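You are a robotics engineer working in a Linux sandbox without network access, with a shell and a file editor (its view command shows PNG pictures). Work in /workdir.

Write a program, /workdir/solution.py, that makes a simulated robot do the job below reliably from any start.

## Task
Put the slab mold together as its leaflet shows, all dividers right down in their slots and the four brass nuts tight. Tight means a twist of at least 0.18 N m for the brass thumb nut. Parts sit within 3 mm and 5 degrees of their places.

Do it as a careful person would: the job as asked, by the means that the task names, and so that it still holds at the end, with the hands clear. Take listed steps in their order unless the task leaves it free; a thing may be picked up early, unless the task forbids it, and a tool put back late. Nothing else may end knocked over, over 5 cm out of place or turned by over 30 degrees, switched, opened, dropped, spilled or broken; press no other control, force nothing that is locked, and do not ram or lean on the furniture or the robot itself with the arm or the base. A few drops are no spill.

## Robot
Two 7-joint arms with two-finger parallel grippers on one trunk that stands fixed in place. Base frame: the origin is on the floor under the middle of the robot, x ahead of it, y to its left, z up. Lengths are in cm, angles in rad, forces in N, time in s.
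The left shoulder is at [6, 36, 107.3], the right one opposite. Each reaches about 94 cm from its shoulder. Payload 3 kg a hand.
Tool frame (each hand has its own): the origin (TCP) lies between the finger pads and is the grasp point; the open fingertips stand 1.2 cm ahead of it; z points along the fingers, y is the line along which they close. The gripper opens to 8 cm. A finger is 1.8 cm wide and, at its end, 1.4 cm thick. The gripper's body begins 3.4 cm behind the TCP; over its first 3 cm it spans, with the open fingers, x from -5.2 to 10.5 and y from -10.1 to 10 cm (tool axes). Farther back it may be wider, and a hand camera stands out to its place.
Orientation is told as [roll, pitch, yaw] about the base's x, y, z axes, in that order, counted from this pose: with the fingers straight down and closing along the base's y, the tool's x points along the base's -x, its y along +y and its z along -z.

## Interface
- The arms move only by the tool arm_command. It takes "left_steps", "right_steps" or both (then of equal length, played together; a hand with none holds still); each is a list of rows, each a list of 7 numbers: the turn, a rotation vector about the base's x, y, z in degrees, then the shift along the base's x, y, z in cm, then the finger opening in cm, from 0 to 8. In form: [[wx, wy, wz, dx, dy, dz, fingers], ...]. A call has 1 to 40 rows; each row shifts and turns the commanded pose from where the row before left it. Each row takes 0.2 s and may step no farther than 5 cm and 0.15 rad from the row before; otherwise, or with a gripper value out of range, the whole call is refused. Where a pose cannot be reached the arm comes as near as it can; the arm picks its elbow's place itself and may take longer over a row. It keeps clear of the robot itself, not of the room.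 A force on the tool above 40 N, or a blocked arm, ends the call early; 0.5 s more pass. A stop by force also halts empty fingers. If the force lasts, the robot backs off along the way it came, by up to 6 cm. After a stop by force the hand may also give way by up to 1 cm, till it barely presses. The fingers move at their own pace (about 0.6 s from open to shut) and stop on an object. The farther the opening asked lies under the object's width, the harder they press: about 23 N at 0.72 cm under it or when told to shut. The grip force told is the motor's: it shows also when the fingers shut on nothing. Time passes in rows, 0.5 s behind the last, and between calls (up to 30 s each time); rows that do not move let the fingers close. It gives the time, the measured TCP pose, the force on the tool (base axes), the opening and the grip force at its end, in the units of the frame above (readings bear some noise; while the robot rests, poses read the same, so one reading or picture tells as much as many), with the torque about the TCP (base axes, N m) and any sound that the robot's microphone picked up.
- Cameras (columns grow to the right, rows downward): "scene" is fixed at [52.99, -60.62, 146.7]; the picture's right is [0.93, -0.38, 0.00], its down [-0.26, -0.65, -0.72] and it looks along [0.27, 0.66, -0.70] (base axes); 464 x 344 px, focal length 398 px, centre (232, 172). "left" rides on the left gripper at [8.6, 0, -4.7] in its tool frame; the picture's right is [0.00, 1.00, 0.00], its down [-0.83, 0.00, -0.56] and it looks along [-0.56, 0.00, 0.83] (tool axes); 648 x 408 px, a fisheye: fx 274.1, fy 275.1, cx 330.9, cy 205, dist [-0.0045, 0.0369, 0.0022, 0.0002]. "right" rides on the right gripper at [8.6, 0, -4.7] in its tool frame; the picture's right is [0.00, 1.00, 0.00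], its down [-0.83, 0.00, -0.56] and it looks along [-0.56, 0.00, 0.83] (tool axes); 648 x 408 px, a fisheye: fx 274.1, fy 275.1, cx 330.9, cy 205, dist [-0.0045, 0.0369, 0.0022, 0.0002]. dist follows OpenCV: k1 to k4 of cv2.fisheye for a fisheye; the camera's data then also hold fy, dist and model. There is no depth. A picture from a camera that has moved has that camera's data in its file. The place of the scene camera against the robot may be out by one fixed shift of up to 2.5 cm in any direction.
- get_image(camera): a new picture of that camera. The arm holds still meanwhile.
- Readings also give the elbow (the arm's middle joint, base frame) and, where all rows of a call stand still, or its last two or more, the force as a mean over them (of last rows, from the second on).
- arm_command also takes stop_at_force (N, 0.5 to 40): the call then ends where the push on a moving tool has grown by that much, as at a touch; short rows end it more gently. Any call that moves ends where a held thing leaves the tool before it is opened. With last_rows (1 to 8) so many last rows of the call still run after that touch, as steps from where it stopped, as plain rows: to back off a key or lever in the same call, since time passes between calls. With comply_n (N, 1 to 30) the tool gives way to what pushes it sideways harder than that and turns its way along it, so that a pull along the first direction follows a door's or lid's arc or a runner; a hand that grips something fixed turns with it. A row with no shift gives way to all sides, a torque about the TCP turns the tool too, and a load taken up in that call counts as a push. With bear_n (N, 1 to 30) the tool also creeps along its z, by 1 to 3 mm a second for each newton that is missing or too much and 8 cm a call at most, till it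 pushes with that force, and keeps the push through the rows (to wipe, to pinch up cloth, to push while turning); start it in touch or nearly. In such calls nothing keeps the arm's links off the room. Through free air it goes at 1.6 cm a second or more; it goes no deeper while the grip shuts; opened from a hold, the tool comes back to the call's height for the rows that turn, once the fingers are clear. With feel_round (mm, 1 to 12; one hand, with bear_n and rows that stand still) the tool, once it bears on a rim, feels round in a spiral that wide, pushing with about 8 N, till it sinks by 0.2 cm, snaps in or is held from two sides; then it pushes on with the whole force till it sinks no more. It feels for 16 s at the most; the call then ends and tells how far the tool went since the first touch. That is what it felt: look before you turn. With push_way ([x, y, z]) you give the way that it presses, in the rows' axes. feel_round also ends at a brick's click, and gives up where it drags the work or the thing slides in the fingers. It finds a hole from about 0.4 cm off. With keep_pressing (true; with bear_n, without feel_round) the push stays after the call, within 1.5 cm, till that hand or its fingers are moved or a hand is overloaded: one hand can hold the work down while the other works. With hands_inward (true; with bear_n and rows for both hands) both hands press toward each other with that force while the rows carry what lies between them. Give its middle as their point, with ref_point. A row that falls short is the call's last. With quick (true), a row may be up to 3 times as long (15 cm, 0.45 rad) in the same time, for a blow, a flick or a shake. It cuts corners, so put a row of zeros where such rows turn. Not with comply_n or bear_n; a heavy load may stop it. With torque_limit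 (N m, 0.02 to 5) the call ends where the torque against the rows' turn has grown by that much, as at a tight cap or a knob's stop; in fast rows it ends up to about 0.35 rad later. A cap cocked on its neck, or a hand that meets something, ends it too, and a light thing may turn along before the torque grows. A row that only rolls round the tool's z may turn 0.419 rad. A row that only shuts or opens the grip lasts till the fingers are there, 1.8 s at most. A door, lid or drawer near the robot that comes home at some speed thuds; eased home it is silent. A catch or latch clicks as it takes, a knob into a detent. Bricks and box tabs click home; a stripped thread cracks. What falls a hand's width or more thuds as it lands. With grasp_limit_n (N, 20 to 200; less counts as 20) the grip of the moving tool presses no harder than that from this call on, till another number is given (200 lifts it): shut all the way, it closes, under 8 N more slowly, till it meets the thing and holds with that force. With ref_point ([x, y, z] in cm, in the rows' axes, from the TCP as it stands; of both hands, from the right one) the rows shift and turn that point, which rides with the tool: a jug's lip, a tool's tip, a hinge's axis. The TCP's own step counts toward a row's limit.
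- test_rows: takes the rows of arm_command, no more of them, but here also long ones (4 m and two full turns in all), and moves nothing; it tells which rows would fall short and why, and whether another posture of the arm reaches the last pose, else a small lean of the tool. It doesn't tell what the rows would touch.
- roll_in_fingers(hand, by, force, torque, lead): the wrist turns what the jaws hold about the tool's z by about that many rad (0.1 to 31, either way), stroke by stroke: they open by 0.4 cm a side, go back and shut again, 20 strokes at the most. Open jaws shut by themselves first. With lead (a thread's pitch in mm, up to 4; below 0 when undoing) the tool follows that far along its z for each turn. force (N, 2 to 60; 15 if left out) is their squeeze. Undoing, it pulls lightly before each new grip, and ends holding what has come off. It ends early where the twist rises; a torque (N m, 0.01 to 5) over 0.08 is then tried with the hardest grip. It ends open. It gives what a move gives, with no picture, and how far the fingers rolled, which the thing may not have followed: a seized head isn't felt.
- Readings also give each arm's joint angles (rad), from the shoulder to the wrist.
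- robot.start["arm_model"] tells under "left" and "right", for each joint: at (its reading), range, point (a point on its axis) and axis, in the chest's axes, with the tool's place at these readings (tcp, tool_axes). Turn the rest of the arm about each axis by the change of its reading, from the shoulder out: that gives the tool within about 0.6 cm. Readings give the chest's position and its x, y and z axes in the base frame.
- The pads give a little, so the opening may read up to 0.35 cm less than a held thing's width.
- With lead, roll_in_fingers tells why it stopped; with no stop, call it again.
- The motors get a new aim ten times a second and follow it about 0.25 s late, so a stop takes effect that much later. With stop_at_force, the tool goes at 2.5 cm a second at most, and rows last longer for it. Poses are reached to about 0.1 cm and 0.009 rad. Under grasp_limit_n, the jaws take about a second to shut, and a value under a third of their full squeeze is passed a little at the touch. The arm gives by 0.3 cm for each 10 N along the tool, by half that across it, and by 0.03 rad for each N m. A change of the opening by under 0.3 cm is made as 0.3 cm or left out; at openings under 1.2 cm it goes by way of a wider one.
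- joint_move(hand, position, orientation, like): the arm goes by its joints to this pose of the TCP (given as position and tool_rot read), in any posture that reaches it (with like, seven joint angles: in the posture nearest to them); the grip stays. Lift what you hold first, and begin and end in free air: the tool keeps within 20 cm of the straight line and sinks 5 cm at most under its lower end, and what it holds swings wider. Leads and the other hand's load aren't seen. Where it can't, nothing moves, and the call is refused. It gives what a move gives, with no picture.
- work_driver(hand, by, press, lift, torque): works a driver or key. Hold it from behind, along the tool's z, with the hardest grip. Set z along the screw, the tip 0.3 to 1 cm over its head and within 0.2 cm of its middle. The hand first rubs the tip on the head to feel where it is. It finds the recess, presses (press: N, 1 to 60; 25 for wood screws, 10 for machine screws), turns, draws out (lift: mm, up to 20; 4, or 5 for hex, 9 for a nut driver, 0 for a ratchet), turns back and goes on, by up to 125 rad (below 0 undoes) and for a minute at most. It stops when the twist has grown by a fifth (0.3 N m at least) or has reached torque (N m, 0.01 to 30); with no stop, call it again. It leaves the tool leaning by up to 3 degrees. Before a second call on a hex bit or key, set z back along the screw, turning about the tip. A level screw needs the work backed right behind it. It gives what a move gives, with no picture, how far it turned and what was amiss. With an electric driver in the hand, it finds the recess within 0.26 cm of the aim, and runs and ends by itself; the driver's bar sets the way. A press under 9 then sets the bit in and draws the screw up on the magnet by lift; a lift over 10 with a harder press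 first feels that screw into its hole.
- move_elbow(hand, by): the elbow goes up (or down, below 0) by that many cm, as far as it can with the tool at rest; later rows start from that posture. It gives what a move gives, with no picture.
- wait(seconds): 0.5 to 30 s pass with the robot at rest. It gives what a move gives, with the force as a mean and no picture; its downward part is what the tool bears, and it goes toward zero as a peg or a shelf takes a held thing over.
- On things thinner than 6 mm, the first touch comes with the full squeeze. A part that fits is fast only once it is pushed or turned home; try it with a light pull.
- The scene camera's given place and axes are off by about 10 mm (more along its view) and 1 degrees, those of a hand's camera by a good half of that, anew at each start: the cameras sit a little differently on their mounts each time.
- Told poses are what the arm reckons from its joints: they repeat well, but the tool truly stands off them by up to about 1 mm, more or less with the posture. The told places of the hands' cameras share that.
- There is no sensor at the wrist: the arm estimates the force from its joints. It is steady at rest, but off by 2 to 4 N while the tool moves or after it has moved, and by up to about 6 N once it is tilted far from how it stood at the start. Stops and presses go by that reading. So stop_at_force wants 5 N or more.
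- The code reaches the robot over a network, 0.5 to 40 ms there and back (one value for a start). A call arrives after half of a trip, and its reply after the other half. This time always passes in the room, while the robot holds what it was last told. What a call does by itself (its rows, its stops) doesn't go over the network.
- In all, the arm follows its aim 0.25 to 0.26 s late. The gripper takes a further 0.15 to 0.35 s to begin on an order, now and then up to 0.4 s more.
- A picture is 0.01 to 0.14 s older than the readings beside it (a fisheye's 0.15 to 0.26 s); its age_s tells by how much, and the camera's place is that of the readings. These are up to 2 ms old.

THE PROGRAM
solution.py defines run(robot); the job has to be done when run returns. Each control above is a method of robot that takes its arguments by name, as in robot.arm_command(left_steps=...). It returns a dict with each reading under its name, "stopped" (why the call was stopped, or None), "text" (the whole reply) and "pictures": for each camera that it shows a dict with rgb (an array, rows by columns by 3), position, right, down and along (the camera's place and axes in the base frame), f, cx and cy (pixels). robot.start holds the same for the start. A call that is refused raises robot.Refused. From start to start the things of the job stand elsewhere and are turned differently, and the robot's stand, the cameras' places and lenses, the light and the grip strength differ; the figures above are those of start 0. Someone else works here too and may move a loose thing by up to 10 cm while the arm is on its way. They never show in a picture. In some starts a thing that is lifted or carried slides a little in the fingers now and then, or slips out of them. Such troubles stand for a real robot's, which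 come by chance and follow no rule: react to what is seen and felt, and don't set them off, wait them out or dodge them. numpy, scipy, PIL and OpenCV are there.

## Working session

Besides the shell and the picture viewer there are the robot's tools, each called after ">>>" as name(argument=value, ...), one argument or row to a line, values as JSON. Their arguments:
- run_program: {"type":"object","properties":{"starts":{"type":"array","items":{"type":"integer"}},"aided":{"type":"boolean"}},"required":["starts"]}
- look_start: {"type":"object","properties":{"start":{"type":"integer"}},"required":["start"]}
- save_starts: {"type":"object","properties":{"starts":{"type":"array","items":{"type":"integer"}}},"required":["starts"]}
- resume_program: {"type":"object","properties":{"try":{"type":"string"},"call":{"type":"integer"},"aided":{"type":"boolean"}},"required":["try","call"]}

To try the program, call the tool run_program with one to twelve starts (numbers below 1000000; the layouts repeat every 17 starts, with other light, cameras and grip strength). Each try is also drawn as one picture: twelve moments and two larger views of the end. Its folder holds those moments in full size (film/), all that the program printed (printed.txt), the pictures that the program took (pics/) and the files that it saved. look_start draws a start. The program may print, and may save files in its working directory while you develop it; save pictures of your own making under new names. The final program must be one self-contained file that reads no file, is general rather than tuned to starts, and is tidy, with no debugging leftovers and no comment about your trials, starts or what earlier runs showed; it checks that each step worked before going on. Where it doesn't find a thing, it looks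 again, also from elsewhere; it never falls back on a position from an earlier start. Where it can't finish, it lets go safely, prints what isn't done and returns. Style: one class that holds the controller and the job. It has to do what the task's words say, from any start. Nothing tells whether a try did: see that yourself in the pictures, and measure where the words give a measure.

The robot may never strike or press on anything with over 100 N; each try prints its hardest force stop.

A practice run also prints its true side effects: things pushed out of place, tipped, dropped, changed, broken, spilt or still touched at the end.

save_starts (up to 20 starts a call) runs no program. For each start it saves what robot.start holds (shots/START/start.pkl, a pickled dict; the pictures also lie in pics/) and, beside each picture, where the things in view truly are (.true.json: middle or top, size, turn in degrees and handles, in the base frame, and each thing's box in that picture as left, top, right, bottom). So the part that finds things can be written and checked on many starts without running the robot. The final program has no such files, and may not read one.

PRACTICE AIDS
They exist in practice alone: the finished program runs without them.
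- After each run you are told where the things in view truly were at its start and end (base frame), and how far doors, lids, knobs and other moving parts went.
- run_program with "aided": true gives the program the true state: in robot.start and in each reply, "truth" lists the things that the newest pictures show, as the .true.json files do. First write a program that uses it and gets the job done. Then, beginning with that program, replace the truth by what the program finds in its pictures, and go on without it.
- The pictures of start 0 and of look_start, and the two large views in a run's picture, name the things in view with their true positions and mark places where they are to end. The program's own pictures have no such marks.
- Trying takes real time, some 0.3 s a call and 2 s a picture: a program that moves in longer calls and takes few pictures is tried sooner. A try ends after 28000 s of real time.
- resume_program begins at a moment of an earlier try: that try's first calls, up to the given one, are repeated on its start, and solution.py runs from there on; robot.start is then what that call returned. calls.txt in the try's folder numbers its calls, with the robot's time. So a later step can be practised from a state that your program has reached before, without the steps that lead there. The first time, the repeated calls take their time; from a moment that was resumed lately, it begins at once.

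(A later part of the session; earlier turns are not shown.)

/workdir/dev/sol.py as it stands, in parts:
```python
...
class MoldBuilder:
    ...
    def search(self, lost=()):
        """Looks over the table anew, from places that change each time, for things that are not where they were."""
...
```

```bash
cd /workdir && sed -n 134,141p runs/016_start48/calls.txt | cut -c1-400; sed -n 262,268p runs/016_start48/calls.txt | cut -c1-300; echo; grep -v "^  \|^Traceback\|^$" runs/016_start22/log.txt | cut -c1-200 | sed -n '55,150p'
```

```text
134 194.5 s arm_command
135 195.2 s arm_command
136 197.3 s arm_command
137 198.6 s arm_command
138 199.6 s arm_command
139 201.9 s arm_command
140 203.2 s arm_command
141 204.3 s arm_command
262 359.0 s get_image
263 360.2 s arm_command
264 363.9 s arm_command
265 365.0 s arm_command
266 365.6 s arm_command
267 367.9 s arm_command
268 369.0 s arm_command

267 380s   measure True short[B] m0.79 n286 [0.06 1.78 2.30 0.33 -0.11 -179.69] E[0.07 0.01 0.01] y-0.5 t0
271 384s   measure True short[B] m0.74 n265 [-0.02 1.79 2.30 -0.31 -0.30 -179.69] E[0.06 -0.06 0.01] y-0.5 t0
273 386s approach True short left cost 2.1 off 0.0 lean 0 skew 0.00 [64.67  6.83 76.21]
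274 388s grip left 0.0 1.2 25.0
278 392s   measure True short[left] m0.86 n219 [-0.02 -0.00 -0.03 0.14 -0.32 0.10] E[-0.01 -0.12 0.06] y-0.4 t0
287 402s   measure True base[T] m0.85 n611 [66.41 6.86 73.97 0.01 -0.04 90.07] E[0.01 -0.04 0.02] y0.1 t0 l91/1163 l94/589
289 404s   measure True short[left] m0.87 n209 [-0.02 -0.00 -0.04 0.05 -0.22 0.13] E[0.03 0.03 0.03] y0.2 t0
297 414s   lined up [-0.02 -0.00 -0.08 -0.02 0.03 -0.01]
298 419s   lowered True [0.06 -0.06 0.34 0.06 -0.02 0.36] h -0.20 F [-3.5, 0.7, 6.1] M [0.2, 0.13, 0.12]
298 419s INSERT short True 0 [0.06 -0.06 0.09 0.06 -0.02 0.11]
299 422s grip left 2.1 2.1 0.0
301 425s === STEP 4 short wall 2
307 432s   measure True short[B] m0.88 n279 [0.11 -2.15 2.23 -0.02 -0.08 -0.17] E[0.06 -0.03 -0.00] y-0.1 t0
311 437s   measure True short[B] m0.83 n263 [0.03 -2.12 2.24 -0.06 0.25 -0.19] E[0.03 -0.10 0.01] y-0.1 t0
313 438s approach True short left cost 1.5 off 0.0 lean 0 skew 0.00 [68.53  6.9  76.21]
314 441s grip left 0.0 1.2 24.3
318 445s   measure True short[left] m0.86 n211 [-0.14 -0.00 -0.12 -0.03 0.11 0.12] E[-0.01 -0.09 0.04] y-0.4 t0
327 456s   measure True base[T] m0.78 n439 [66.43 6.90 73.99 0.02 0.02 90.11] E[0.03 -0.00 0.04] y0.1 t0 l92/1081 l92/568 s89/636
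329 457s   measure True short[left] m0.71 n205 [-0.15 -0.00 -0.12 0.01 0.16 0.14] E[0.04 -0.05 0.01] y-0.7 t0
337 467s   lined up [-0.02 0.00 -0.04 -0.02 0.03 -0.05]
338 472s STOP arm_command stopped in row 24 (left hand): force's line, as far along as t
338 472s NOT ARRIVED left [66.37 -2.89 79.2 ] [66.34, -2.74, 79.44]  [-1.7, 0.1, -1.6]
338 472s   lowered False [-0.03 0.05 0.32 -0.03 0.08 0.31] h -0.18 F [-1.7, 0.1, -1.6] M [-0.04, -0.09, 0.23]
338 472s INSERT short True 0 [-0.03 0.05 0.07 -0.03 0.08 0.06]
339 475s grip left 2.1 2.1 0.0
341 478s === STEP 5 long divider 1
346 485s   measure True blue[T] m0.90 n224 [71.63 -15.46 74.63 0.35 -0.01 3.82] E[0.03 0.03 0.08] y-0.2 t0
350 489s   measure True blue[T] m0.64 n346 [71.63 -15.34 74.70 1.93 -0.06 3.92] E[0.03 0.06 0.15] y-0.1 t0
352 491s approach True blue right cost 1.0 off 0.0 lean 0 skew 0.00 [ 71.63 -15.34  74.7 ]
353 493s grip right 0.0 0.31 24.5
357 497s   measure True blue[right] m0.48 n211 [0.00 0.11 0.08 -0.21 0.06 -0.05] E[0.04 0.05 0.12] y-0.0 t2
366 508s   measure True base[T] m0.75 n255 [66.43 6.85 73.94 0.02 0.02 90.12] E[0.03 -0.05 -0.01] y0.1 t0 l87/1029 l90/976 s81/275 s89/409
368 510s   measure False blue[right] m0.23 n202 [0.00 0.11 0.08 -0.21 0.06 -0.05] E[-0.13 0.04 0.14] y0.1 t0
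368 510s UNSTEADY blue 0.31
376 528s grip right 1.4 1.4 0.2
378 531s grip right 0.0 0.31 24.8
382 535s   measure True blue[right] m0.56 n208 [-0.08 0.15 0.08 0.09 0.01 -0.14] E[-0.30 -0.19 -0.12] y0.1 t0
382 535s REGRIP True
391 545s   measure True base[T] m0.68 n265 [66.41 6.65 73.93 -0.00 0.01 90.07] E[0.01 -0.25 -0.02] y0.1 t0 l87/1026 l89/985 s80/277 s83/407
393 547s   measure True blue[right] m0.29 n206 [-0.09 0.18 0.08 -0.38 0.00 -0.34] E[-0.24 0.16 -0.17] y0.6 t0
393 547s UNSTEADY blue 0.31
401 563s grip right 1.4 1.4 0.1
403 566s grip right 0.0 0.31 25.4
407 570s   measure True blue[right] m0.67 n212 [-0.12 0.14 0.04 0.28 -0.05 0.06] E[0.27 0.13 -0.26] y-0.1 t1
407 570s REGRIP True
416 581s   measure True base[T] m0.66 n266 [66.42 6.64 73.92 -0.02 0.01 90.09] E[0.02 -0.26 -0.03] y0.1 t0 l90/1034 l90/996 s88/276 s89/348
418 583s   measure False blue[right] m0.26 n205 [-0.12 0.14 0.04 0.28 -0.05 0.06] E[-0.17 0.18 -0.14] y0.3 t1
418 583s UNSTEADY blue 0.31
423 592s TEXT right hand out of reach, approached as far as the arm can: row 4 (row 4: the arm is stretched; short by 0.6 cm and 0.0 rad)
423 592s NOT ARRIVED right [69.88 23.86 88.42] [65.87, 18.2, 89.93] [0.703, 1.237, 0.099, 0.531, -0.093, 1.37, 0.747] [0.5, -0.2, -1.5]
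424 594s grip right 1.4 1.4 0.0
425 595s TEXT right hand out of reach, approached as far as the arm can: row 3 (row 3: the arm is stretched; short by 0.4 cm and 0.0 rad)
426 596s TEXT right hand out of reach, approached as far as the arm can: row 3 (row 3: the arm is stretched; short by 0.4 cm and 0.0 rad)
426 596s NOT ARRIVED right [70.   24.   79.02] [65.87, 18.36, 89.0] [0.719, 1.255, 0.058, 0.518, -0.052, 1.36, 0.745] [1.6, -0.3, -1.9]
427 599s grip right 0.0 0.0 19.8
427 599s REGRIP False
428 601s grip right 1.4 1.4 0.0
481 664s found missing ['blue'] b(66,7)66 b(71,-12)80 y(72,-19)86 y(73,-29)93 y(72,-22)85 y(72,-25)87 n(74,37)88 n(94,32)84 n(62,34)71 n(68,36)69 h(72,-20)60
481 664s SEARCH done
486 679s   measure True blue[T] m0.73 n300 [71.38 -11.80 74.61 0.97 0.01 3.94] E[-0.02 0.05 0.06] y-0.1 t0
490 684s   measure True blue[T] m0.59 n329 [71.42 -11.75 74.66 1.56 0.05 4.03] E[0.02 0.07 0.11] y0.0 t0
492 685s approach True blue right cost 0.8 off 0.0 lean 0 skew 0.00 [ 71.42 -11.75  74.66]
493 687s grip right 0.0 0.31 25.6
495 690s STOP arm_command stopped in row 3 (right hand): the held thing left the tool; the commanded pose is now the measured one
495 690s NOT ARRIVED right [ 71.43 -11.88  88.42] [71.4, -11.86, 85.35]  [0.8, -0.3, -1.7]
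496 692s grip right 1.4 1.4 0.1
557 757s found missing ['blue'] b(66,7)66 y(72,-22)85 y(72,-25)87 n(74,37)88 n(94,32)84 n(62,34)71 n(68,36)69 h(72,-20)60 b(71,-12)89 y(72,-18)91 y(72,-25)85
557 757s SEARCH done
562 776s   measure True blue[T] m0.94 n297 [71.39 -11.60 74.61 0.57 -0.04 3.65] E[-0.01 0.07 0.06] y-0.3 t0
566 781s   measure True blue[T] m0.63 n455 [71.38 -11.52 74.66 1.76 0.05 3.61] E[-0.02 0.09 0.11] y-0.4 t0
568 782s approach True blue right cost 0.8 off 0.0 lean 0 skew 0.00 [ 71.38 -11.52  74.66]
569 784s grip right 0.0 0.25 25.1
573 788s   measure True blue[right] m0.39 n209 [0.07 0.09 0.07 -0.16 0.11 -0.11] E[-0.01 0.10 0.17] y-0.4 t1
574 790s STOP arm_command stopped in row 2 (right hand): the held thing left the tool; the commanded pose is now the measured one
574 790s TEXT heard: thud
574 790s NOT ARRIVED right [68.22 -6.12 89.92] [68.23, -6.18, 90.01]  [1.3, 0.8, -0.4]
582 798s   measure True base[T] m0.66 n347 [66.37 6.83 74.01 0.02 0.05 90.11] E[-0.03 -0.07 0.06] y0.1 t0 l89/1029 l78/1052 s91/219 s66/637
584 800s   measure False blue[right] m0.08 n200 [0.07 0.09 0.07 -0.16 0.11 -0.11] E[-5.36 14.25 12.19] y88.1 t60
584 800s UNSTEADY blue 0.0
585 802s grip right 1.4 1.4 0.0
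644 865s found missing ['blue'] b(66,7)66 y(72,-22)85 n(74,37)88 n(94,32)84 n(62,34)71 n(68,36)69 h(72,-20)60 y(72,-18)91 y(72,-25)85 y(73,-28)89
644 865s SEARCH done
698 938s found missing ['blue'] b(66,7)66 n(74,37)88 n(94,32)84 n(62,34)71 n(68,36)69 h(72,-20)60 y(72,-18)91 y(72,-25)85 y(73,-28)89 y(72,-21)88
698 938s SEARCH done
758 1013s found missing ['blue'] b(66,7)66 n(74,37)88 n(94,32)84 n(62,34)71 n(68,36)69 h(72,-20)60 y(72,-18)91 y(72,-25)85 y(73,-28)89 y(72,-21)88
758 1013s SEARCH done
818 1090s found missing ['blue'] b(66,7)66 n(74,37)88 n(94,32)84 n(62,34)71 n(68,36)69 h(72,-20)60 y(72,-18)91 y(72,-25)85 y(73,-28)89 y(72,-21)88
818 1090s SEARCH done
872 1160s found missing ['blue'] b(66,7)66 n(74,37)88 n(94,32)84 n(62,34)71 n(68,36)69 h(72,-20)60 y(72,-18)91 y(72,-25)85 y(73,-28)89 y(72,-21)88
872 1160s SEARCH done
932 1233s found missing ['blue'] b(66,7)66 n(74,37)88 n(94,32)84 n(62,34)71 n(68,36)69 h(72,-20)60 y(72,-18)91 y(72,-25)85 y(73,-28)89 y(72,-21)88
932 1233s SEARCH done
992 1309s found missing ['blue'] b(66,7)66 n(74,37)88 n(94,32)84 n(62,34)71 n(68,36)69 h(72,-20)60 y(72,-18)91 y(72,-25)85 y(73,-28)89 y(72,-21)88
992 1309s SEARCH done
1046 1382s found missing ['blue'] b(66,7)66 n(74,37)88 n(94,32)84 n(62,34)71 n(68,36)69 h(72,-20)60 y(72,-18)91 y(72,-25)85 y(73,-28)89 y(72,-21)88
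1046 1382s SEARCH done
```

View /workdir/runs/016_start48/film.png

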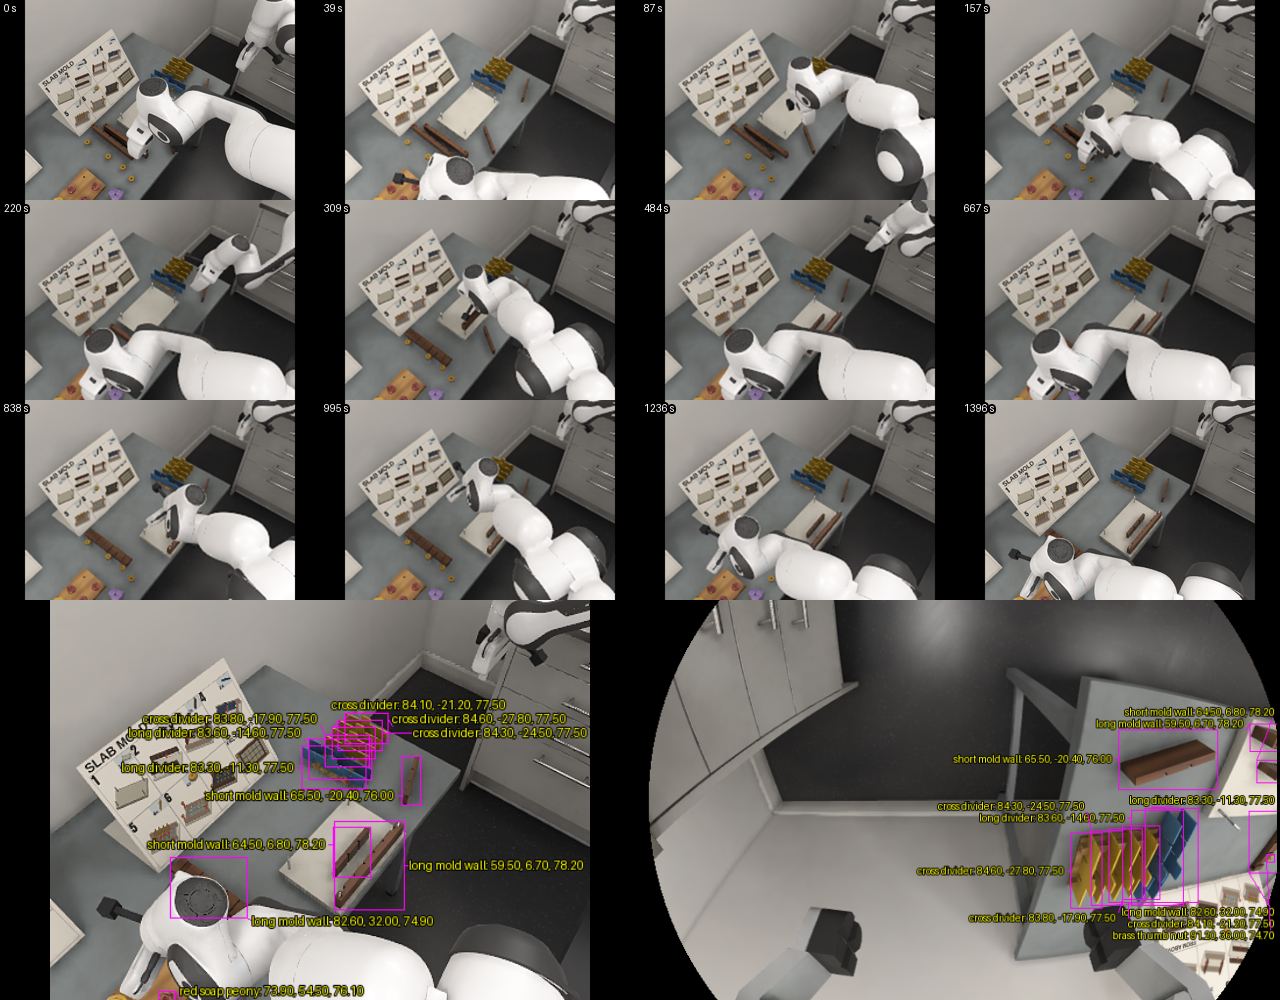

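```bash
cd /workdir && for d in runs/0{09,10,16}_start*; do s=$(basename $d); g=$(grep -E "grip (left|right) 0.0" $d/log.txt | awk '{print $NF}' | head -3 | tr '\n' ' '); n=$(grep -cE "grip (left|right) 0.0" $d/log.txt); l=$(grep -c "left the tool" $d/log.txt); u=$(grep -c UNSTEADY $d/log.txt); echo "$s force $g grips $n lost $l unsteady $u"; done; grep -h "measure.*\[\(left\|right\)\]" runs/016_start{24,28,32,34,35,38,42,43}/log.txt | awk '{print}' | python3 -c "
import sys,re
for l in sys.stdin:
    m=re.search(r'n\d+ \[(.*?)\]',l); v=[float(x) for x in m.group(1).split()]
    if abs(v[0])>.3 or abs(v[2])>.3 or abs(v[4])>1.5: print(l.strip()[:170])
"
```

```text
009_start0 force 23.2 22.7 22.9  grips 8 lost 0 unsteady 0
009_start3 force 43.2 43.3 43.2  grips 4 lost 0 unsteady 0
010_start0 force 23.1 23.1 23.3  grips 13 lost 0 unsteady 0
010_start3 force 42.9 42.5 43.4  grips 8 lost 0 unsteady 0
010_start8 force 27.2 26.8 27.0  grips 8 lost 0 unsteady 0
016_start19 force  grips 0 lost 0 unsteady 0
016_start22 force 25.5 24.7 25.3  grips 13 lost 2 unsteady 4
016_start24 force 43.8 43.9 43.8  grips 20 lost 0 unsteady 0
016_start28 force 33.1 32.5 32.8  grips 11 lost 0 unsteady 0
016_start32 force 30.9 31.0 30.5  grips 11 lost 0 unsteady 0
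016_start34 force 34.0 33.8 34.2  grips 19 lost 0 unsteady 0
016_start35 force 36.6 36.8 36.9  grips 8 lost 0 unsteady 0
016_start38 force 29.0 29.0 29.4  grips 12 lost 0 unsteady 0
016_start42 force 28.0 27.6 28.2  grips 13 lost 0 unsteady 0
016_start43 force 20.3 19.6 20.3  grips 16 lost 1 unsteady 2
016_start44 force 35.9 35.9 36.3  grips 4 lost 0 unsteady 0
016_start48 force 25.0 25.0 25.0  grips 5 lost 2 unsteady 0
```

```bash
cd /workdir && for s in 28 43 35; do echo "=========== $s"; grep -E "STEP|approach|FAILED|Error|UNSTEADY|NOT ARR.*\[.*\].*\[.*\].*\[.*\].*\[|found|yellow\[T\]|blue\[T\]" runs/016_start$s/log.txt | cut -c1-200 | sed -n '/STEP 5/,$p'; done
```

```text
=========== 28
317 440s === STEP 5 long divider 1
323 450s   measure True blue[T] m0.90 n216 [82.39 -11.93 74.58 0.28 -0.05 12.92] E[0.19 -0.04 0.03] y-0.1 t0
327 454s   measure True blue[T] m0.71 n268 [82.45 -11.95 74.59 -0.08 -0.08 12.90] E[0.24 -0.05 0.04] y-0.1 t0
329 456s approach True blue right cost 2.0 off -0.1 lean -10 skew 0.00 [ 82.45 -11.95  74.59]
361 497s === STEP 6 long divider 2
367 505s   measure True blue[T] m0.73 n252 [83.24 -15.57 74.55 0.21 -0.02 12.93] E[0.25 -0.09 0.00] y-0.1 t4
371 510s   measure True blue[T] m0.96 n472 [83.21 -15.39 74.60 3.30 0.27 12.80] E[0.24 -0.05 0.05] y-0.2 t4
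373 511s approach True blue right cost 2.1 off -0.0 lean -5 skew 0.00 [ 83.21 -15.39  74.6 ]
411 557s === STEP 7 cross divider 1
417 566s   measure True yellow[T] m0.93 n201 [84.06 -18.80 74.53 0.10 -0.11 13.00] E[0.25 -0.00 -0.02] y-0.0 t0
421 570s   measure True yellow[T] m0.60 n235 [84.04 -18.74 74.55 0.56 -0.16 13.33] E[0.24 0.04 0.00] y0.3 t0
423 572s approach True yellow right cost 2.3 off -0.0 lean -5 skew 0.00 [ 84.04 -18.74  74.55]
470 648s === STEP 8 cross divider 2
474 653s   measure True yellow[T] m0.69 n202 [84.88 -22.19 74.50 0.23 -0.06 13.96] E[0.27 -0.01 -0.05] y-0.0 t0
478 657s   measure True yellow[T] m0.74 n237 [84.88 -22.21 74.56 -0.06 -0.26 13.91] E[0.27 -0.01 0.01] y-0.1 t0
480 659s approach True yellow right cost 2.9 off -0.0 lean -5 skew 0.00 [ 84.88 -22.21  74.56]
548 836s NOT ARRIVED right [66.1   5.27 84.45] [66.09, 5.23, 85.36] [0.592, 0.782, 0.023, 1.492, -0.091, 0.803, 0.675] [0.0, 0.6, 0.4]
558 873s === STEP 9 cross divider 3
562 878s   measure False yellow[T] m0.15 n203 [85.37 -24.71 74.55 -0.09 -0.03 12.79] E[-0.14 0.79 0.00] y-1.2 t0
617 940s found missing [] b(66,7)48 y(86,-28)83 n(71,36)71 n(81,37)76 n(92,38)72 n(75,36)71 h(84,-20)67 y(86,-25)88
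617 940s approach False yellow right cost 3.2 off -0.1 lean -10 skew 0.00 [ 85.37 -24.71  74.55]
617 940s FAILED Traceback (most recent call last):
    raise RuntimeError(f'a {NAME[parts[0].kind]} is out of reach')
RuntimeError: a cross divider is out of reach
617 940s end cross divider 3 RuntimeError('a cross divider is out of reach')
=========== 43
349 487s === STEP 5 long divider 1
355 496s   measure True blue[T] m0.93 n335 [75.77 -16.19 74.67 0.69 -0.02 5.59] E[-0.03 0.08 0.12] y-0.4 t0
359 501s   measure True blue[T] m0.62 n301 [75.76 -16.07 74.66 2.17 0.09 5.54] E[-0.03 0.12 0.11] y-0.5 t0
361 502s approach True blue right cost 1.1 off 0.0 lean 0 skew 0.00 [ 75.76 -16.07  74.66]
436 688s === STEP 6 long divider 2
442 697s   measure False blue[T] m0.15 n304 [75.42 -12.96 74.60 0.37 0.02 5.62] E[0.02 -0.48 0.05] y-0.4 t6
497 758s found missing [] b(67,7)67 y(76,-20)88 y(77,-26)87 y(77,-29)90 n(74,34)82 n(87,40)82 n(81,34)67 n(66,33)76 h(76,-21)63 b(75,-13)94 y(76,-19)91
497 758s approach False blue right cost 0.8 off 0.0 lean 0 skew 0.00 [ 75.42 -12.96  74.6 ]
502 775s   measure True blue[T] m0.63 n282 [75.34 -12.30 74.61 -0.60 -0.12 5.61] E[-0.07 0.23 0.06] y-0.4 t6
506 780s   measure True blue[T] m0.69 n456 [75.37 -12.17 74.62 1.56 -0.01 5.52] E[-0.03 0.25 0.07] y-0.5 t6
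508 781s approach True blue right cost 0.8 off 0.0 lean 0 skew 0.00 [ 75.37 -12.17  74.62]
574 928s UNSTEADY blue 0.24
595 956s UNSTEADY blue 0.24
624 1017s NOT ARRIVED right [68.93  7.13 84.57] [68.84, 7.26, 85.42] [0.368, 0.981, 0.365, 1.168, -0.354, 1.051, -0.831] [0.8, 1.3, -0.8]
634 1055s === STEP 7 cross divider 1
640 1063s   measure False yellow[T] m0.04 n180 [77.02 -29.43 74.60 0.06 0.04 5.61] E[0.02 -1.03 0.05] y-0.4 t6
701 1125s found missing [] b(67,7)66 n(74,34)82 n(87,40)82 n(81,34)67 n(66,33)76 h(76,-21)63 y(76,-19)91 y(76,-19)89 y(77,-29)89 y(76,-22)86
701 1125s approach False yellow right cost 1.1 off 0.0 lean 0 skew 0.00 [ 77.02 -29.43  74.6 ]
706 1141s   measure True yellow[T] m0.83 n250 [76.96 -28.59 74.62 -5.41 -0.40 5.45] E[-0.08 0.09 0.06] y-0.5 t6
710 1146s   measure True yellow[T] m0.32 n172 [76.94 -28.41 74.64 -3.08 -0.24 5.74] E[-0.08 0.15 0.08] y-0.3 t6
712 1147s approach True yellow right cost 1.0 off 0.0 lean 0 skew 0.00 [ 76.94 -28.41  74.64]
748 1213s NOT ARRIVED right [66.72  1.64 80.49] [66.77, 1.67, 81.3] [0.459, 0.843, 0.119, 1.487, -0.127, 0.815, 0.607] [-2.0, -0.3, 7.4]
751 1218s === STEP 8 cross divider 2
755 1222s   measure True yellow[T] m0.97 n181 [75.97 -18.41 74.65 -0.05 0.01 5.49] E[-0.03 0.09 0.10] y-0.5 t0
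759 1227s   measure True yellow[T] m0.65 n208 [75.99 -18.32 74.60 0.66 0.02 5.93] E[-0.00 0.15 0.05] y-0.1 t0
761 1228s approach True yellow right cost 3.5 off 0.0 lean 0 skew 0.00 [ 75.99 -18.32  74.6 ]
826 1300s found missing [] b(67,7)73 n(74,34)82 n(87,40)82 n(81,34)67 n(66,33)76 h(76,-21)63 y(76,-19)91 y(76,-22)86 y(77,-25)84
831 1315s   measure True yellow[T] m0.83 n190 [76.64 -24.78 74.63 0.32 -0.03 5.64] E[0.04 0.10 0.08] y-0.4 t0
835 1320s   measure True yellow[T] m0.74 n235 [76.63 -24.83 74.67 -0.01 -0.11 5.67] E[0.03 0.07 0.12] y-0.3 t0
837 1322s approach True yellow right cost 1.5 off 0.0 lean 0 skew 0.00 [ 76.63 -24.83  74.67]
863 1356s === STEP 9 cross divider 3
863 1356s FAILED Traceback (most recent call last):
    raise RuntimeError(f'a {NAME[parts[0].kind]} is out of reach')
RuntimeError: a cross divider is out of reach
863 1356s end cross divider 3 RuntimeError('a cross divider is out of reach')
=========== 35
335 459s === STEP 5 long divider 1
339 462s   measure True blue[T] m0.72 n298 [73.67 -2.33 73.97 0.03 2.30 175.14] E[0.37 -0.26 -0.59] y0.1 t0
343 467s   measure True blue[T] m0.73 n331 [73.68 -2.23 74.01 -0.26 -0.09 175.20] E[0.38 -0.23 -0.54] y0.2 t0
345 468s approach True blue left cost 1.2 off 0.0 lean 0 skew 0.00 [73.68 -2.23 74.01]
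373 505s === STEP 6 long divider 2
379 513s   measure False blue[T] m0.14 n324 [73.23 -5.24 73.95 -0.05 0.20 175.24] E[0.23 0.46 -0.60] y0.2 t5
435 578s found missing [] b(71,17)38 y(73,-9)82 y(72,-18)85 y(73,-15)83 y(73,-12)85 n(76,47)82 n(62,43)79 n(88,51)79 n(68,47)86 h(73,-10)54 b(73,-5)88
435 578s approach False blue left cost 1.6 off 0.0 lean -5 skew 0.00 [73.23 -5.24 73.95]
435 578s FAILED Traceback (most recent call last):
    raise RuntimeError(f'a {NAME[parts[0].kind]} is out of reach')
RuntimeError: a long divider is out of reach
435 578s end long divider 2 RuntimeError('a long divider is out of reach')
```

```bash
cd /workdir && sed -n '/STEP 5/,$p' runs/016_start43/log.txt | cut -c1-210 | grep -v "^  \|^Trace"
```

```text
349 487s === STEP 5 long divider 1
355 496s   measure True blue[T] m0.93 n335 [75.77 -16.19 74.67 0.69 -0.02 5.59] E[-0.03 0.08 0.12] y-0.4 t0
359 501s   measure True blue[T] m0.62 n301 [75.76 -16.07 74.66 2.17 0.09 5.54] E[-0.03 0.12 0.11] y-0.5 t0
361 502s approach True blue right cost 1.1 off 0.0 lean 0 skew 0.00 [ 75.76 -16.07  74.66]
362 505s grip right 0.0 0.3 20.4
366 509s   measure False blue[right] m0.15 n211 [0.00 0.00 0.00 0.00 0.00 0.00] E[-0.08 -0.07 1.25] y-0.2 t2
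375 520s   measure True base[T] m0.70 n264 [66.60 6.91 73.95 0.01 0.02 90.82] E[-0.00 -0.09 -0.00] y-0.2 t0 l91/1030 l89/985 s82/274 s93/361
377 521s   measure False blue[right] m0.21 n210 [0.00 0.00 0.00 0.00 0.00 0.00] E[-0.02 -0.04 1.27] y-0.1 t0
378 524s STOP arm_command stopped in row 8 (right hand): force's line, as far along as t
378 524s NOT ARRIVED right [64.53  7.19 85.75] [64.69, 7.27, 86.22]  [-0.7, 0.9, 1.5]
389 533s   lined up [0.03 0.02 0.05 0.03 -0.01 -0.02]
390 536s STOP arm_command stopped in row 10 (right hand): force's line, as far along as 
390 536s NOT ARRIVED right [64.64  7.15 80.86] [64.56, 7.2, 84.47]  [-0.5, 1.0, 1.9]
390 536s   lowered False [-0.00 -0.02 3.49 -0.00 -0.05 3.45] h -0.26 F [-0.5, 1.0, 1.9] M [0.01, -0.08, 0.11]
394 562s   wiggled [-0.00 -0.01 3.32 -0.00 -0.04 3.15] F [0.6, 1.3, 0.8]
395 563s STOP arm_command stopped in row 4 (right hand): force's line, as far along as t
395 563s NOT ARRIVED right [64.56  7.2  80.49] [64.57, 7.23, 84.46]  [0.2, 1.1, 0.9]
395 563s   lowered False [-0.01 -0.05 3.55 -0.01 -0.08 3.38] h -0.26 F [0.2, 1.1, 0.9] M [0.14, -0.11, -0.17]
399 590s   wiggled [-0.00 0.04 3.32 -0.00 0.01 3.15] F [0.6, 1.5, -0.4]
400 591s STOP arm_command stopped in row 4 (right hand): force's line, as far along as t
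400 591s NOT ARRIVED right [64.57  7.23 80.48] [64.56, 7.22, 84.45]  [0.3, 2.0, 0.3]
400 591s   lowered False [-0.02 -0.04 3.54 -0.02 -0.07 3.37] h -0.26 F [0.3, 2.0, 0.3] M [-0.12, -0.19, 0.0]
404 617s   wiggled [-0.01 0.03 3.31 -0.01 -0.00 3.14] F [0.7, 0.9, 2.4]
404 617s INSERT blue False 0 [-0.01 0.03 3.31 -0.01 -0.00 3.14]
409 629s STOP arm_command stopped in row 20 (right hand): force's line, as far along as 
409 629s NOT ARRIVED right [ 62.   -20.    78.91] [61.96, -20.06, 80.29]  [0.7, 1.7, 1.0]
410 631s grip right 1.4 1.43 0.1
412 635s grip right 0.0 0.3 19.5
416 639s   measure True blue[right] m0.62 n211 [0.07 0.10 -0.13 0.08 0.06 0.05] E[-0.07 0.04 0.05] y-0.0 t0
416 639s REGRIP True
423 646s   measure True base[T] m0.67 n263 [66.57 6.88 73.96 -0.01 0.01 90.87] E[-0.03 -0.12 0.01] y-0.1 t0 l93/1022 l89/988 s94/266 s92/326
425 647s   measure True blue[right] m0.65 n210 [0.07 0.11 -0.13 0.08 0.05 0.03] E[-0.14 -0.05 0.10] y-0.2 t0
427 651s   lined up [-0.00 0.01 -0.06 -0.00 -0.02 0.05]
428 652s   lowered True [-0.01 0.02 -0.04 -0.01 -0.01 0.07] h 4.10 F [-0.2, 1.7, 1.3] M [-0.02, -0.15, -0.09]
432 678s   wiggled [0.01 -0.02 4.04 0.01 -0.05 4.15] F [0.7, 0.8, 0.4]
433 683s STOP arm_command stopped in row 22 (right hand): force's line, as far along as 
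433 683s NOT ARRIVED right [64.66  7.29 80.39] [64.7, 7.3, 81.25]  [0.3, 0.2, 0.8]
433 683s   lowered False [0.05 -0.02 0.32 0.05 -0.05 0.43] h -0.25 F [0.3, 0.2, 0.8] M [0.2, 0.04, -0.09]
433 683s INSERT blue True 1 [0.05 -0.02 0.07 0.05 -0.05 0.18]
434 685s grip right 1.4 1.4 0.2
436 688s === STEP 6 long divider 2
442 697s   measure False blue[T] m0.15 n304 [75.42 -12.96 74.60 0.37 0.02 5.62] E[0.02 -0.48 0.05] y-0.4 t6
497 758s found missing [] b(67,7)67 y(76,-20)88 y(77,-26)87 y(77,-29)90 n(74,34)82 n(87,40)82 n(81,34)67 n(66,33)76 h(76,-21)63 b(75,-13)94 y(76,-19)91
497 758s SEARCH done
497 758s approach False blue right cost 0.8 off 0.0 lean 0 skew 0.00 [ 75.42 -12.96  74.6 ]
502 775s   measure True blue[T] m0.63 n282 [75.34 -12.30 74.61 -0.60 -0.12 5.61] E[-0.07 0.23 0.06] y-0.4 t6
506 780s   measure True blue[T] m0.69 n456 [75.37 -12.17 74.62 1.56 -0.01 5.52] E[-0.03 0.25 0.07] y-0.5 t6
508 781s approach True blue right cost 0.8 off 0.0 lean 0 skew 0.00 [ 75.37 -12.17  74.62]
509 783s grip right 0.0 0.3 19.2
513 787s   measure True blue[right] m0.61 n192 [-0.04 0.11 0.04 0.07 0.08 0.03] E[-0.03 0.13 0.10] y-0.5 t2
522 797s   measure True base[T] m0.67 n260 [66.59 6.88 73.96 0.02 0.01 90.82] E[-0.01 -0.12 0.01] y-0.2 t0 l90/1050 l85/1081 s79/246 s79/331 b70/470
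524 799s   measure True blue[right] m0.69 n207 [0.04 0.10 -0.02 0.01 0.03 0.04] E[-0.10 -0.07 0.18] y-0.1 t0
538 812s   lined up [0.02 -0.02 -0.02 0.02 -0.02 0.06]
539 814s STOP arm_command stopped in row 7 (right hand): force's line, as far along as t
539 814s NOT ARRIVED right [68.83  7.36 80.97] [68.88, 7.27, 85.05]  [0.9, 0.0, 1.6]
539 814s   lowered False [0.02 -0.11 4.00 0.02 -0.03 4.14] h -0.25 F [0.9, 0.0, 1.6] M [0.02, 0.03, 0.0]
543 840s   wiggled [0.04 -0.05 3.72 0.04 -0.01 3.86] F [1.0, -0.1, 1.3]
544 842s STOP arm_command stopped in row 5 (right hand): force's line, as far along as t
544 842s NOT ARRIVED right [68.88  7.27 80.51] [68.89, 7.18, 84.62]  [0.0, 1.5, -1.0]
544 842s   lowered False [-0.08 -0.12 3.58 -0.08 -0.04 3.70] h -0.25 F [0.0, 1.5, -1.0] M [-0.03, -0.04, -0.06]
548 868s   wiggled [0.04 -0.09 3.31 0.04 -0.01 3.43] F [0.5, 0.8, 0.6]
549 871s STOP arm_command stopped in row 11 (right hand): force's line, as far along as 
549 871s NOT ARRIVED right [68.89  7.18 80.5 ] [68.9, 7.26, 83.35]  [0.8, 0.5, 2.6]
549 871s   lowered False [0.01 -0.13 2.29 0.01 -0.05 2.45] h -0.25 F [0.8, 0.5, 2.6] M [0.05, 0.07, 0.04]
553 897s   wiggled [0.02 -0.05 2.01 0.02 0.03 2.13] F [0.5, 0.9, -0.5]
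553 897s INSERT blue False 0 [0.02 -0.05 2.01 0.02 0.03 2.13]
559 911s grip right 1.4 1.4 0.0
561 914s grip right 0.0 0.24 20.1
565 918s   measure True blue[right] m0.74 n217 [0.01 0.09 0.17 0.05 0.08 0.03] E[-0.08 -0.07 0.15] y-0.2 t0
565 918s REGRIP True
572 926s   measure True base[T] m0.64 n260 [66.61 6.89 73.96 0.02 0.01 90.81] E[0.01 -0.11 0.01] y-0.2 t0 l89/1033 l88/1048 s79/251 s76/325 b66/441
574 928s   measure True blue[right] m0.31 n217 [0.01 0.09 0.15 -0.12 0.02 -0.03] E[-0.12 -0.09 0.23] y-0.4 t0
574 928s UNSTEADY blue 0.24
580 940s grip right 1.4 1.35 0.1
582 943s grip right 0.0 0.24 20.2
586 947s   measure True blue[right] m0.72 n214 [0.01 0.09 0.09 0.03 0.05 0.01] E[-0.13 -0.11 0.19] y-0.2 t0
586 947s REGRIP True
593 954s   measure True base[T] m0.66 n257 [66.60 6.90 73.96 0.01 0.01 90.93] E[-0.00 -0.10 0.01] y-0.1 t0 l88/1031 l88/1051 s77/252 s78/323 b63/434
595 956s   measure True blue[right] m0.40 n212 [0.01 0.09 0.09 -0.11 0.07 0.00] E[-0.04 -0.13 0.17] y-0.4 t0
595 956s UNSTEADY blue 0.24
601 970s grip right 1.4 1.35 0.0
603 973s grip right 0.0 0.24 20.2
607 977s   measure True blue[right] m0.70 n216 [-0.03 0.09 0.08 0.03 0.05 0.03] E[-0.11 -0.09 0.23] y-0.1 t0
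607 977s REGRIP True
614 983s   measure True base[T] m0.66 n261 [66.58 6.88 73.97 0.00 0.02 90.84] E[-0.02 -0.12 0.02] y-0.2 t0 l89/1030 l88/1046 s82/249 s76/325 b69/448
616 985s   measure True blue[right] m0.52 n213 [-0.04 0.09 0.10 -0.04 0.05 0.02] E[-0.15 -0.10 0.17] y-0.3 t0
620 990s   lined up [0.01 -0.01 0.15 0.01 0.03 0.07]
621 991s   lowered True [0.00 -0.02 -0.00 0.00 0.02 -0.08] h 4.11 F [1.8, 0.3, 0.9] M [0.14, 0.29, 0.09]
624 1017s NOT ARRIVED right [68.93  7.13 84.57] [68.84, 7.26, 85.42] [0.368, 0.981, 0.365, 1.168, -0.354, 1.051, -0.831] [0.8, 1.3, -0.8]
625 1017s   wiggled [-0.08 -0.08 4.05 -0.08 -0.08 4.12] F [0.2, 1.1, -0.6]
626 1019s STOP arm_command stopped in row 5 (right hand): force's line, as far along as t
626 1019s NOT ARRIVED right [68.93  7.13 81.08] [68.95, 7.08, 85.09]  [-0.3, 0.7, 0.9]
626 1019s   lowered False [-0.09 -0.04 3.86 -0.09 -0.04 4.09] h -0.24 F [-0.3, 0.7, 0.9] M [-0.05, -0.11, -0.01]
630 1045s   wiggled [-0.08 -0.06 3.65 -0.08 -0.06 3.81] F [0.6, 1.7, 0.2]
631 1050s STOP arm_command stopped in row 20 (right hand): force's line, as far along as 
631 1050s NOT ARRIVED right [68.95  7.08 80.61] [68.92, 7.14, 81.58]  [0.9, 0.5, 1.1]
631 1050s   lowered False [-0.08 -0.03 0.43 -0.08 -0.03 0.50] h -0.24 F [0.9, 0.5, 1.1] M [0.03, 0.13, -0.1]
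631 1050s INSERT blue True 3 [-0.08 -0.03 0.18 -0.08 -0.03 0.25]
632 1052s grip right 1.4 1.35 0.1
634 1055s === STEP 7 cross divider 1
640 1063s   measure False yellow[T] m0.04 n180 [77.02 -29.43 74.60 0.06 0.04 5.61] E[0.02 -1.03 0.05] y-0.4 t6
701 1125s found missing [] b(67,7)66 n(74,34)82 n(87,40)82 n(81,34)67 n(66,33)76 h(76,-21)63 y(76,-19)91 y(76,-19)89 y(77,-29)89 y(76,-22)86
701 1125s SEARCH done
701 1125s approach False yellow right cost 1.1 off 0.0 lean 0 skew 0.00 [ 77.02 -29.43  74.6 ]
706 1141s   measure True yellow[T] m0.83 n250 [76.96 -28.59 74.62 -5.41 -0.40 5.45] E[-0.08 0.09 0.06] y-0.5 t6
710 1146s   measure True yellow[T] m0.32 n172 [76.94 -28.41 74.64 -3.08 -0.24 5.74] E[-0.08 0.15 0.08] y-0.3 t6
712 1147s approach True yellow right cost 1.0 off 0.0 lean 0 skew 0.00 [ 76.94 -28.41  74.64]
713 1150s grip right 0.0 0.3 19.9
717 1154s   measure True yellow[right] m0.41 n188 [0.03 0.11 -0.05 -0.21 0.16 -0.14] E[-0.03 0.17 0.06] y-0.1 t3
724 1162s   measure True base[T] m0.73 n392 [66.55 7.17 73.99 0.00 0.05 90.98] E[-0.05 0.17 0.04] y-0.0 t0 l91/1041 l86/625 s83/436 s85/538 b75/775 b74/868
726 1164s   measure True yellow[right] m0.90 n172 [0.03 0.10 -0.05 -0.02 0.26 0.07] E[-0.03 0.08 0.09] y-0.4 t0
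742 1180s   lined up [-0.03 -0.03 0.07 -0.03 0.02 0.08]
743 1184s STOP arm_command stopped in row 17 (right hand): force's line, as far along as 
743 1184s NOT ARRIVED right [66.71  1.73 80.95] [66.72, 1.64, 83.27]  [0.7, 1.3, 1.8]
743 1184s   lowered False [0.01 -0.02 2.27 0.01 0.02 2.28] h -0.21 F [0.7, 1.3, 1.8] M [-0.09, 0.07, -0.06]
747 1210s   wiggled [-0.02 -0.02 2.02 -0.02 0.02 2.03] F [0.5, 0.7, -0.2]
748 1213s NOT ARRIVED right [66.72  1.64 80.49] [66.77, 1.67, 81.3] [0.459, 0.843, 0.119, 1.487, -0.127, 0.815, 0.607] [-2.0, -0.3, 7.4]
748 1213s   lowered False [0.07 0.02 0.30 0.07 0.04 0.31] h -0.21 F [-2.0, -0.3, 7.4] M [0.02, 0.09, -0.09]
748 1213s INSERT yellow True 0 [0.07 0.02 0.05 0.07 0.04 0.06]
749 1215s grip right 1.4 1.4 0.1
751 1218s === STEP 8 cross divider 2
755 1222s   measure True yellow[T] m0.97 n181 [75.97 -18.41 74.65 -0.05 0.01 5.49] E[-0.03 0.09 0.10] y-0.5 t0
759 1227s   measure True yellow[T] m0.65 n208 [75.99 -18.32 74.60 0.66 0.02 5.93] E[-0.00 0.15 0.05] y-0.1 t0
761 1228s approach True yellow right cost 3.5 off 0.0 lean 0 skew 0.00 [ 75.99 -18.32  74.6 ]
762 1230s grip right 0.0 0.3 20.0
764 1233s STOP arm_command stopped in row 5 (right hand): the held thing left the tool; the commanded pose is now the measured one
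764 1233s NOT ARRIVED right [ 76.   -18.38  88.46] [75.87, -18.42, 88.17]  [-0.3, 1.4, -1.2]
765 1236s grip right 1.4 1.4 0.0
826 1300s found missing [] b(67,7)73 n(74,34)82 n(87,40)82 n(81,34)67 n(66,33)76 h(76,-21)63 y(76,-19)91 y(76,-22)86 y(77,-25)84
826 1300s SEARCH done
831 1315s   measure True yellow[T] m0.83 n190 [76.64 -24.78 74.63 0.32 -0.03 5.64] E[0.04 0.10 0.08] y-0.4 t0
835 1320s   measure True yellow[T] m0.74 n235 [76.63 -24.83 74.67 -0.01 -0.11 5.67] E[0.03 0.07 0.12] y-0.3 t0
837 1322s approach True yellow right cost 1.5 off 0.0 lean 0 skew 0.00 [ 76.63 -24.83  74.67]
838 1324s grip right 0.0 0.3 20.3
842 1328s   measure True yellow[right] m0.89 n182 [-0.04 0.10 -0.03 0.03 0.04 0.06] E[0.04 0.07 0.03] y-0.4 t0
849 1335s   measure True base[T] m0.62 n334 [66.55 7.14 73.99 0.02 0.01 90.98] E[-0.05 0.14 0.04] y-0.0 t0 l90/985 l89/673 s91/382 s84/521 b69/782 b71/778 y81/436
851 1337s   measure True yellow[right] m0.88 n182 [-0.03 0.10 -0.04 0.00 0.09 0.07] E[-0.02 0.03 0.05] y-0.2 t0
859 1345s   lined up [0.03 0.03 0.03 0.03 -0.03 0.06]
860 1351s STOP arm_command stopped in row 24 (right hand): force's line, as far along as 
860 1351s NOT ARRIVED right [66.64  5.3  80.99] [66.64, 5.21, 81.31]  [0.8, 2.2, 0.4]
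860 1351s   lowered False [0.03 -0.04 0.30 0.03 -0.10 0.33] h -0.22 F [0.8, 2.2, 0.4] M [-0.12, -0.05, 0.0]
860 1351s INSERT yellow True 0 [0.03 -0.04 0.05 0.03 -0.10 0.08]
861 1353s grip right 1.4 1.4 0.1
863 1356s === STEP 9 cross divider 3
863 1356s FAILED Traceback (most recent call last):
RuntimeError: a cross divider is out of reach

863 1356s end cross divider 3 RuntimeError('a cross divider is out of reach')
```

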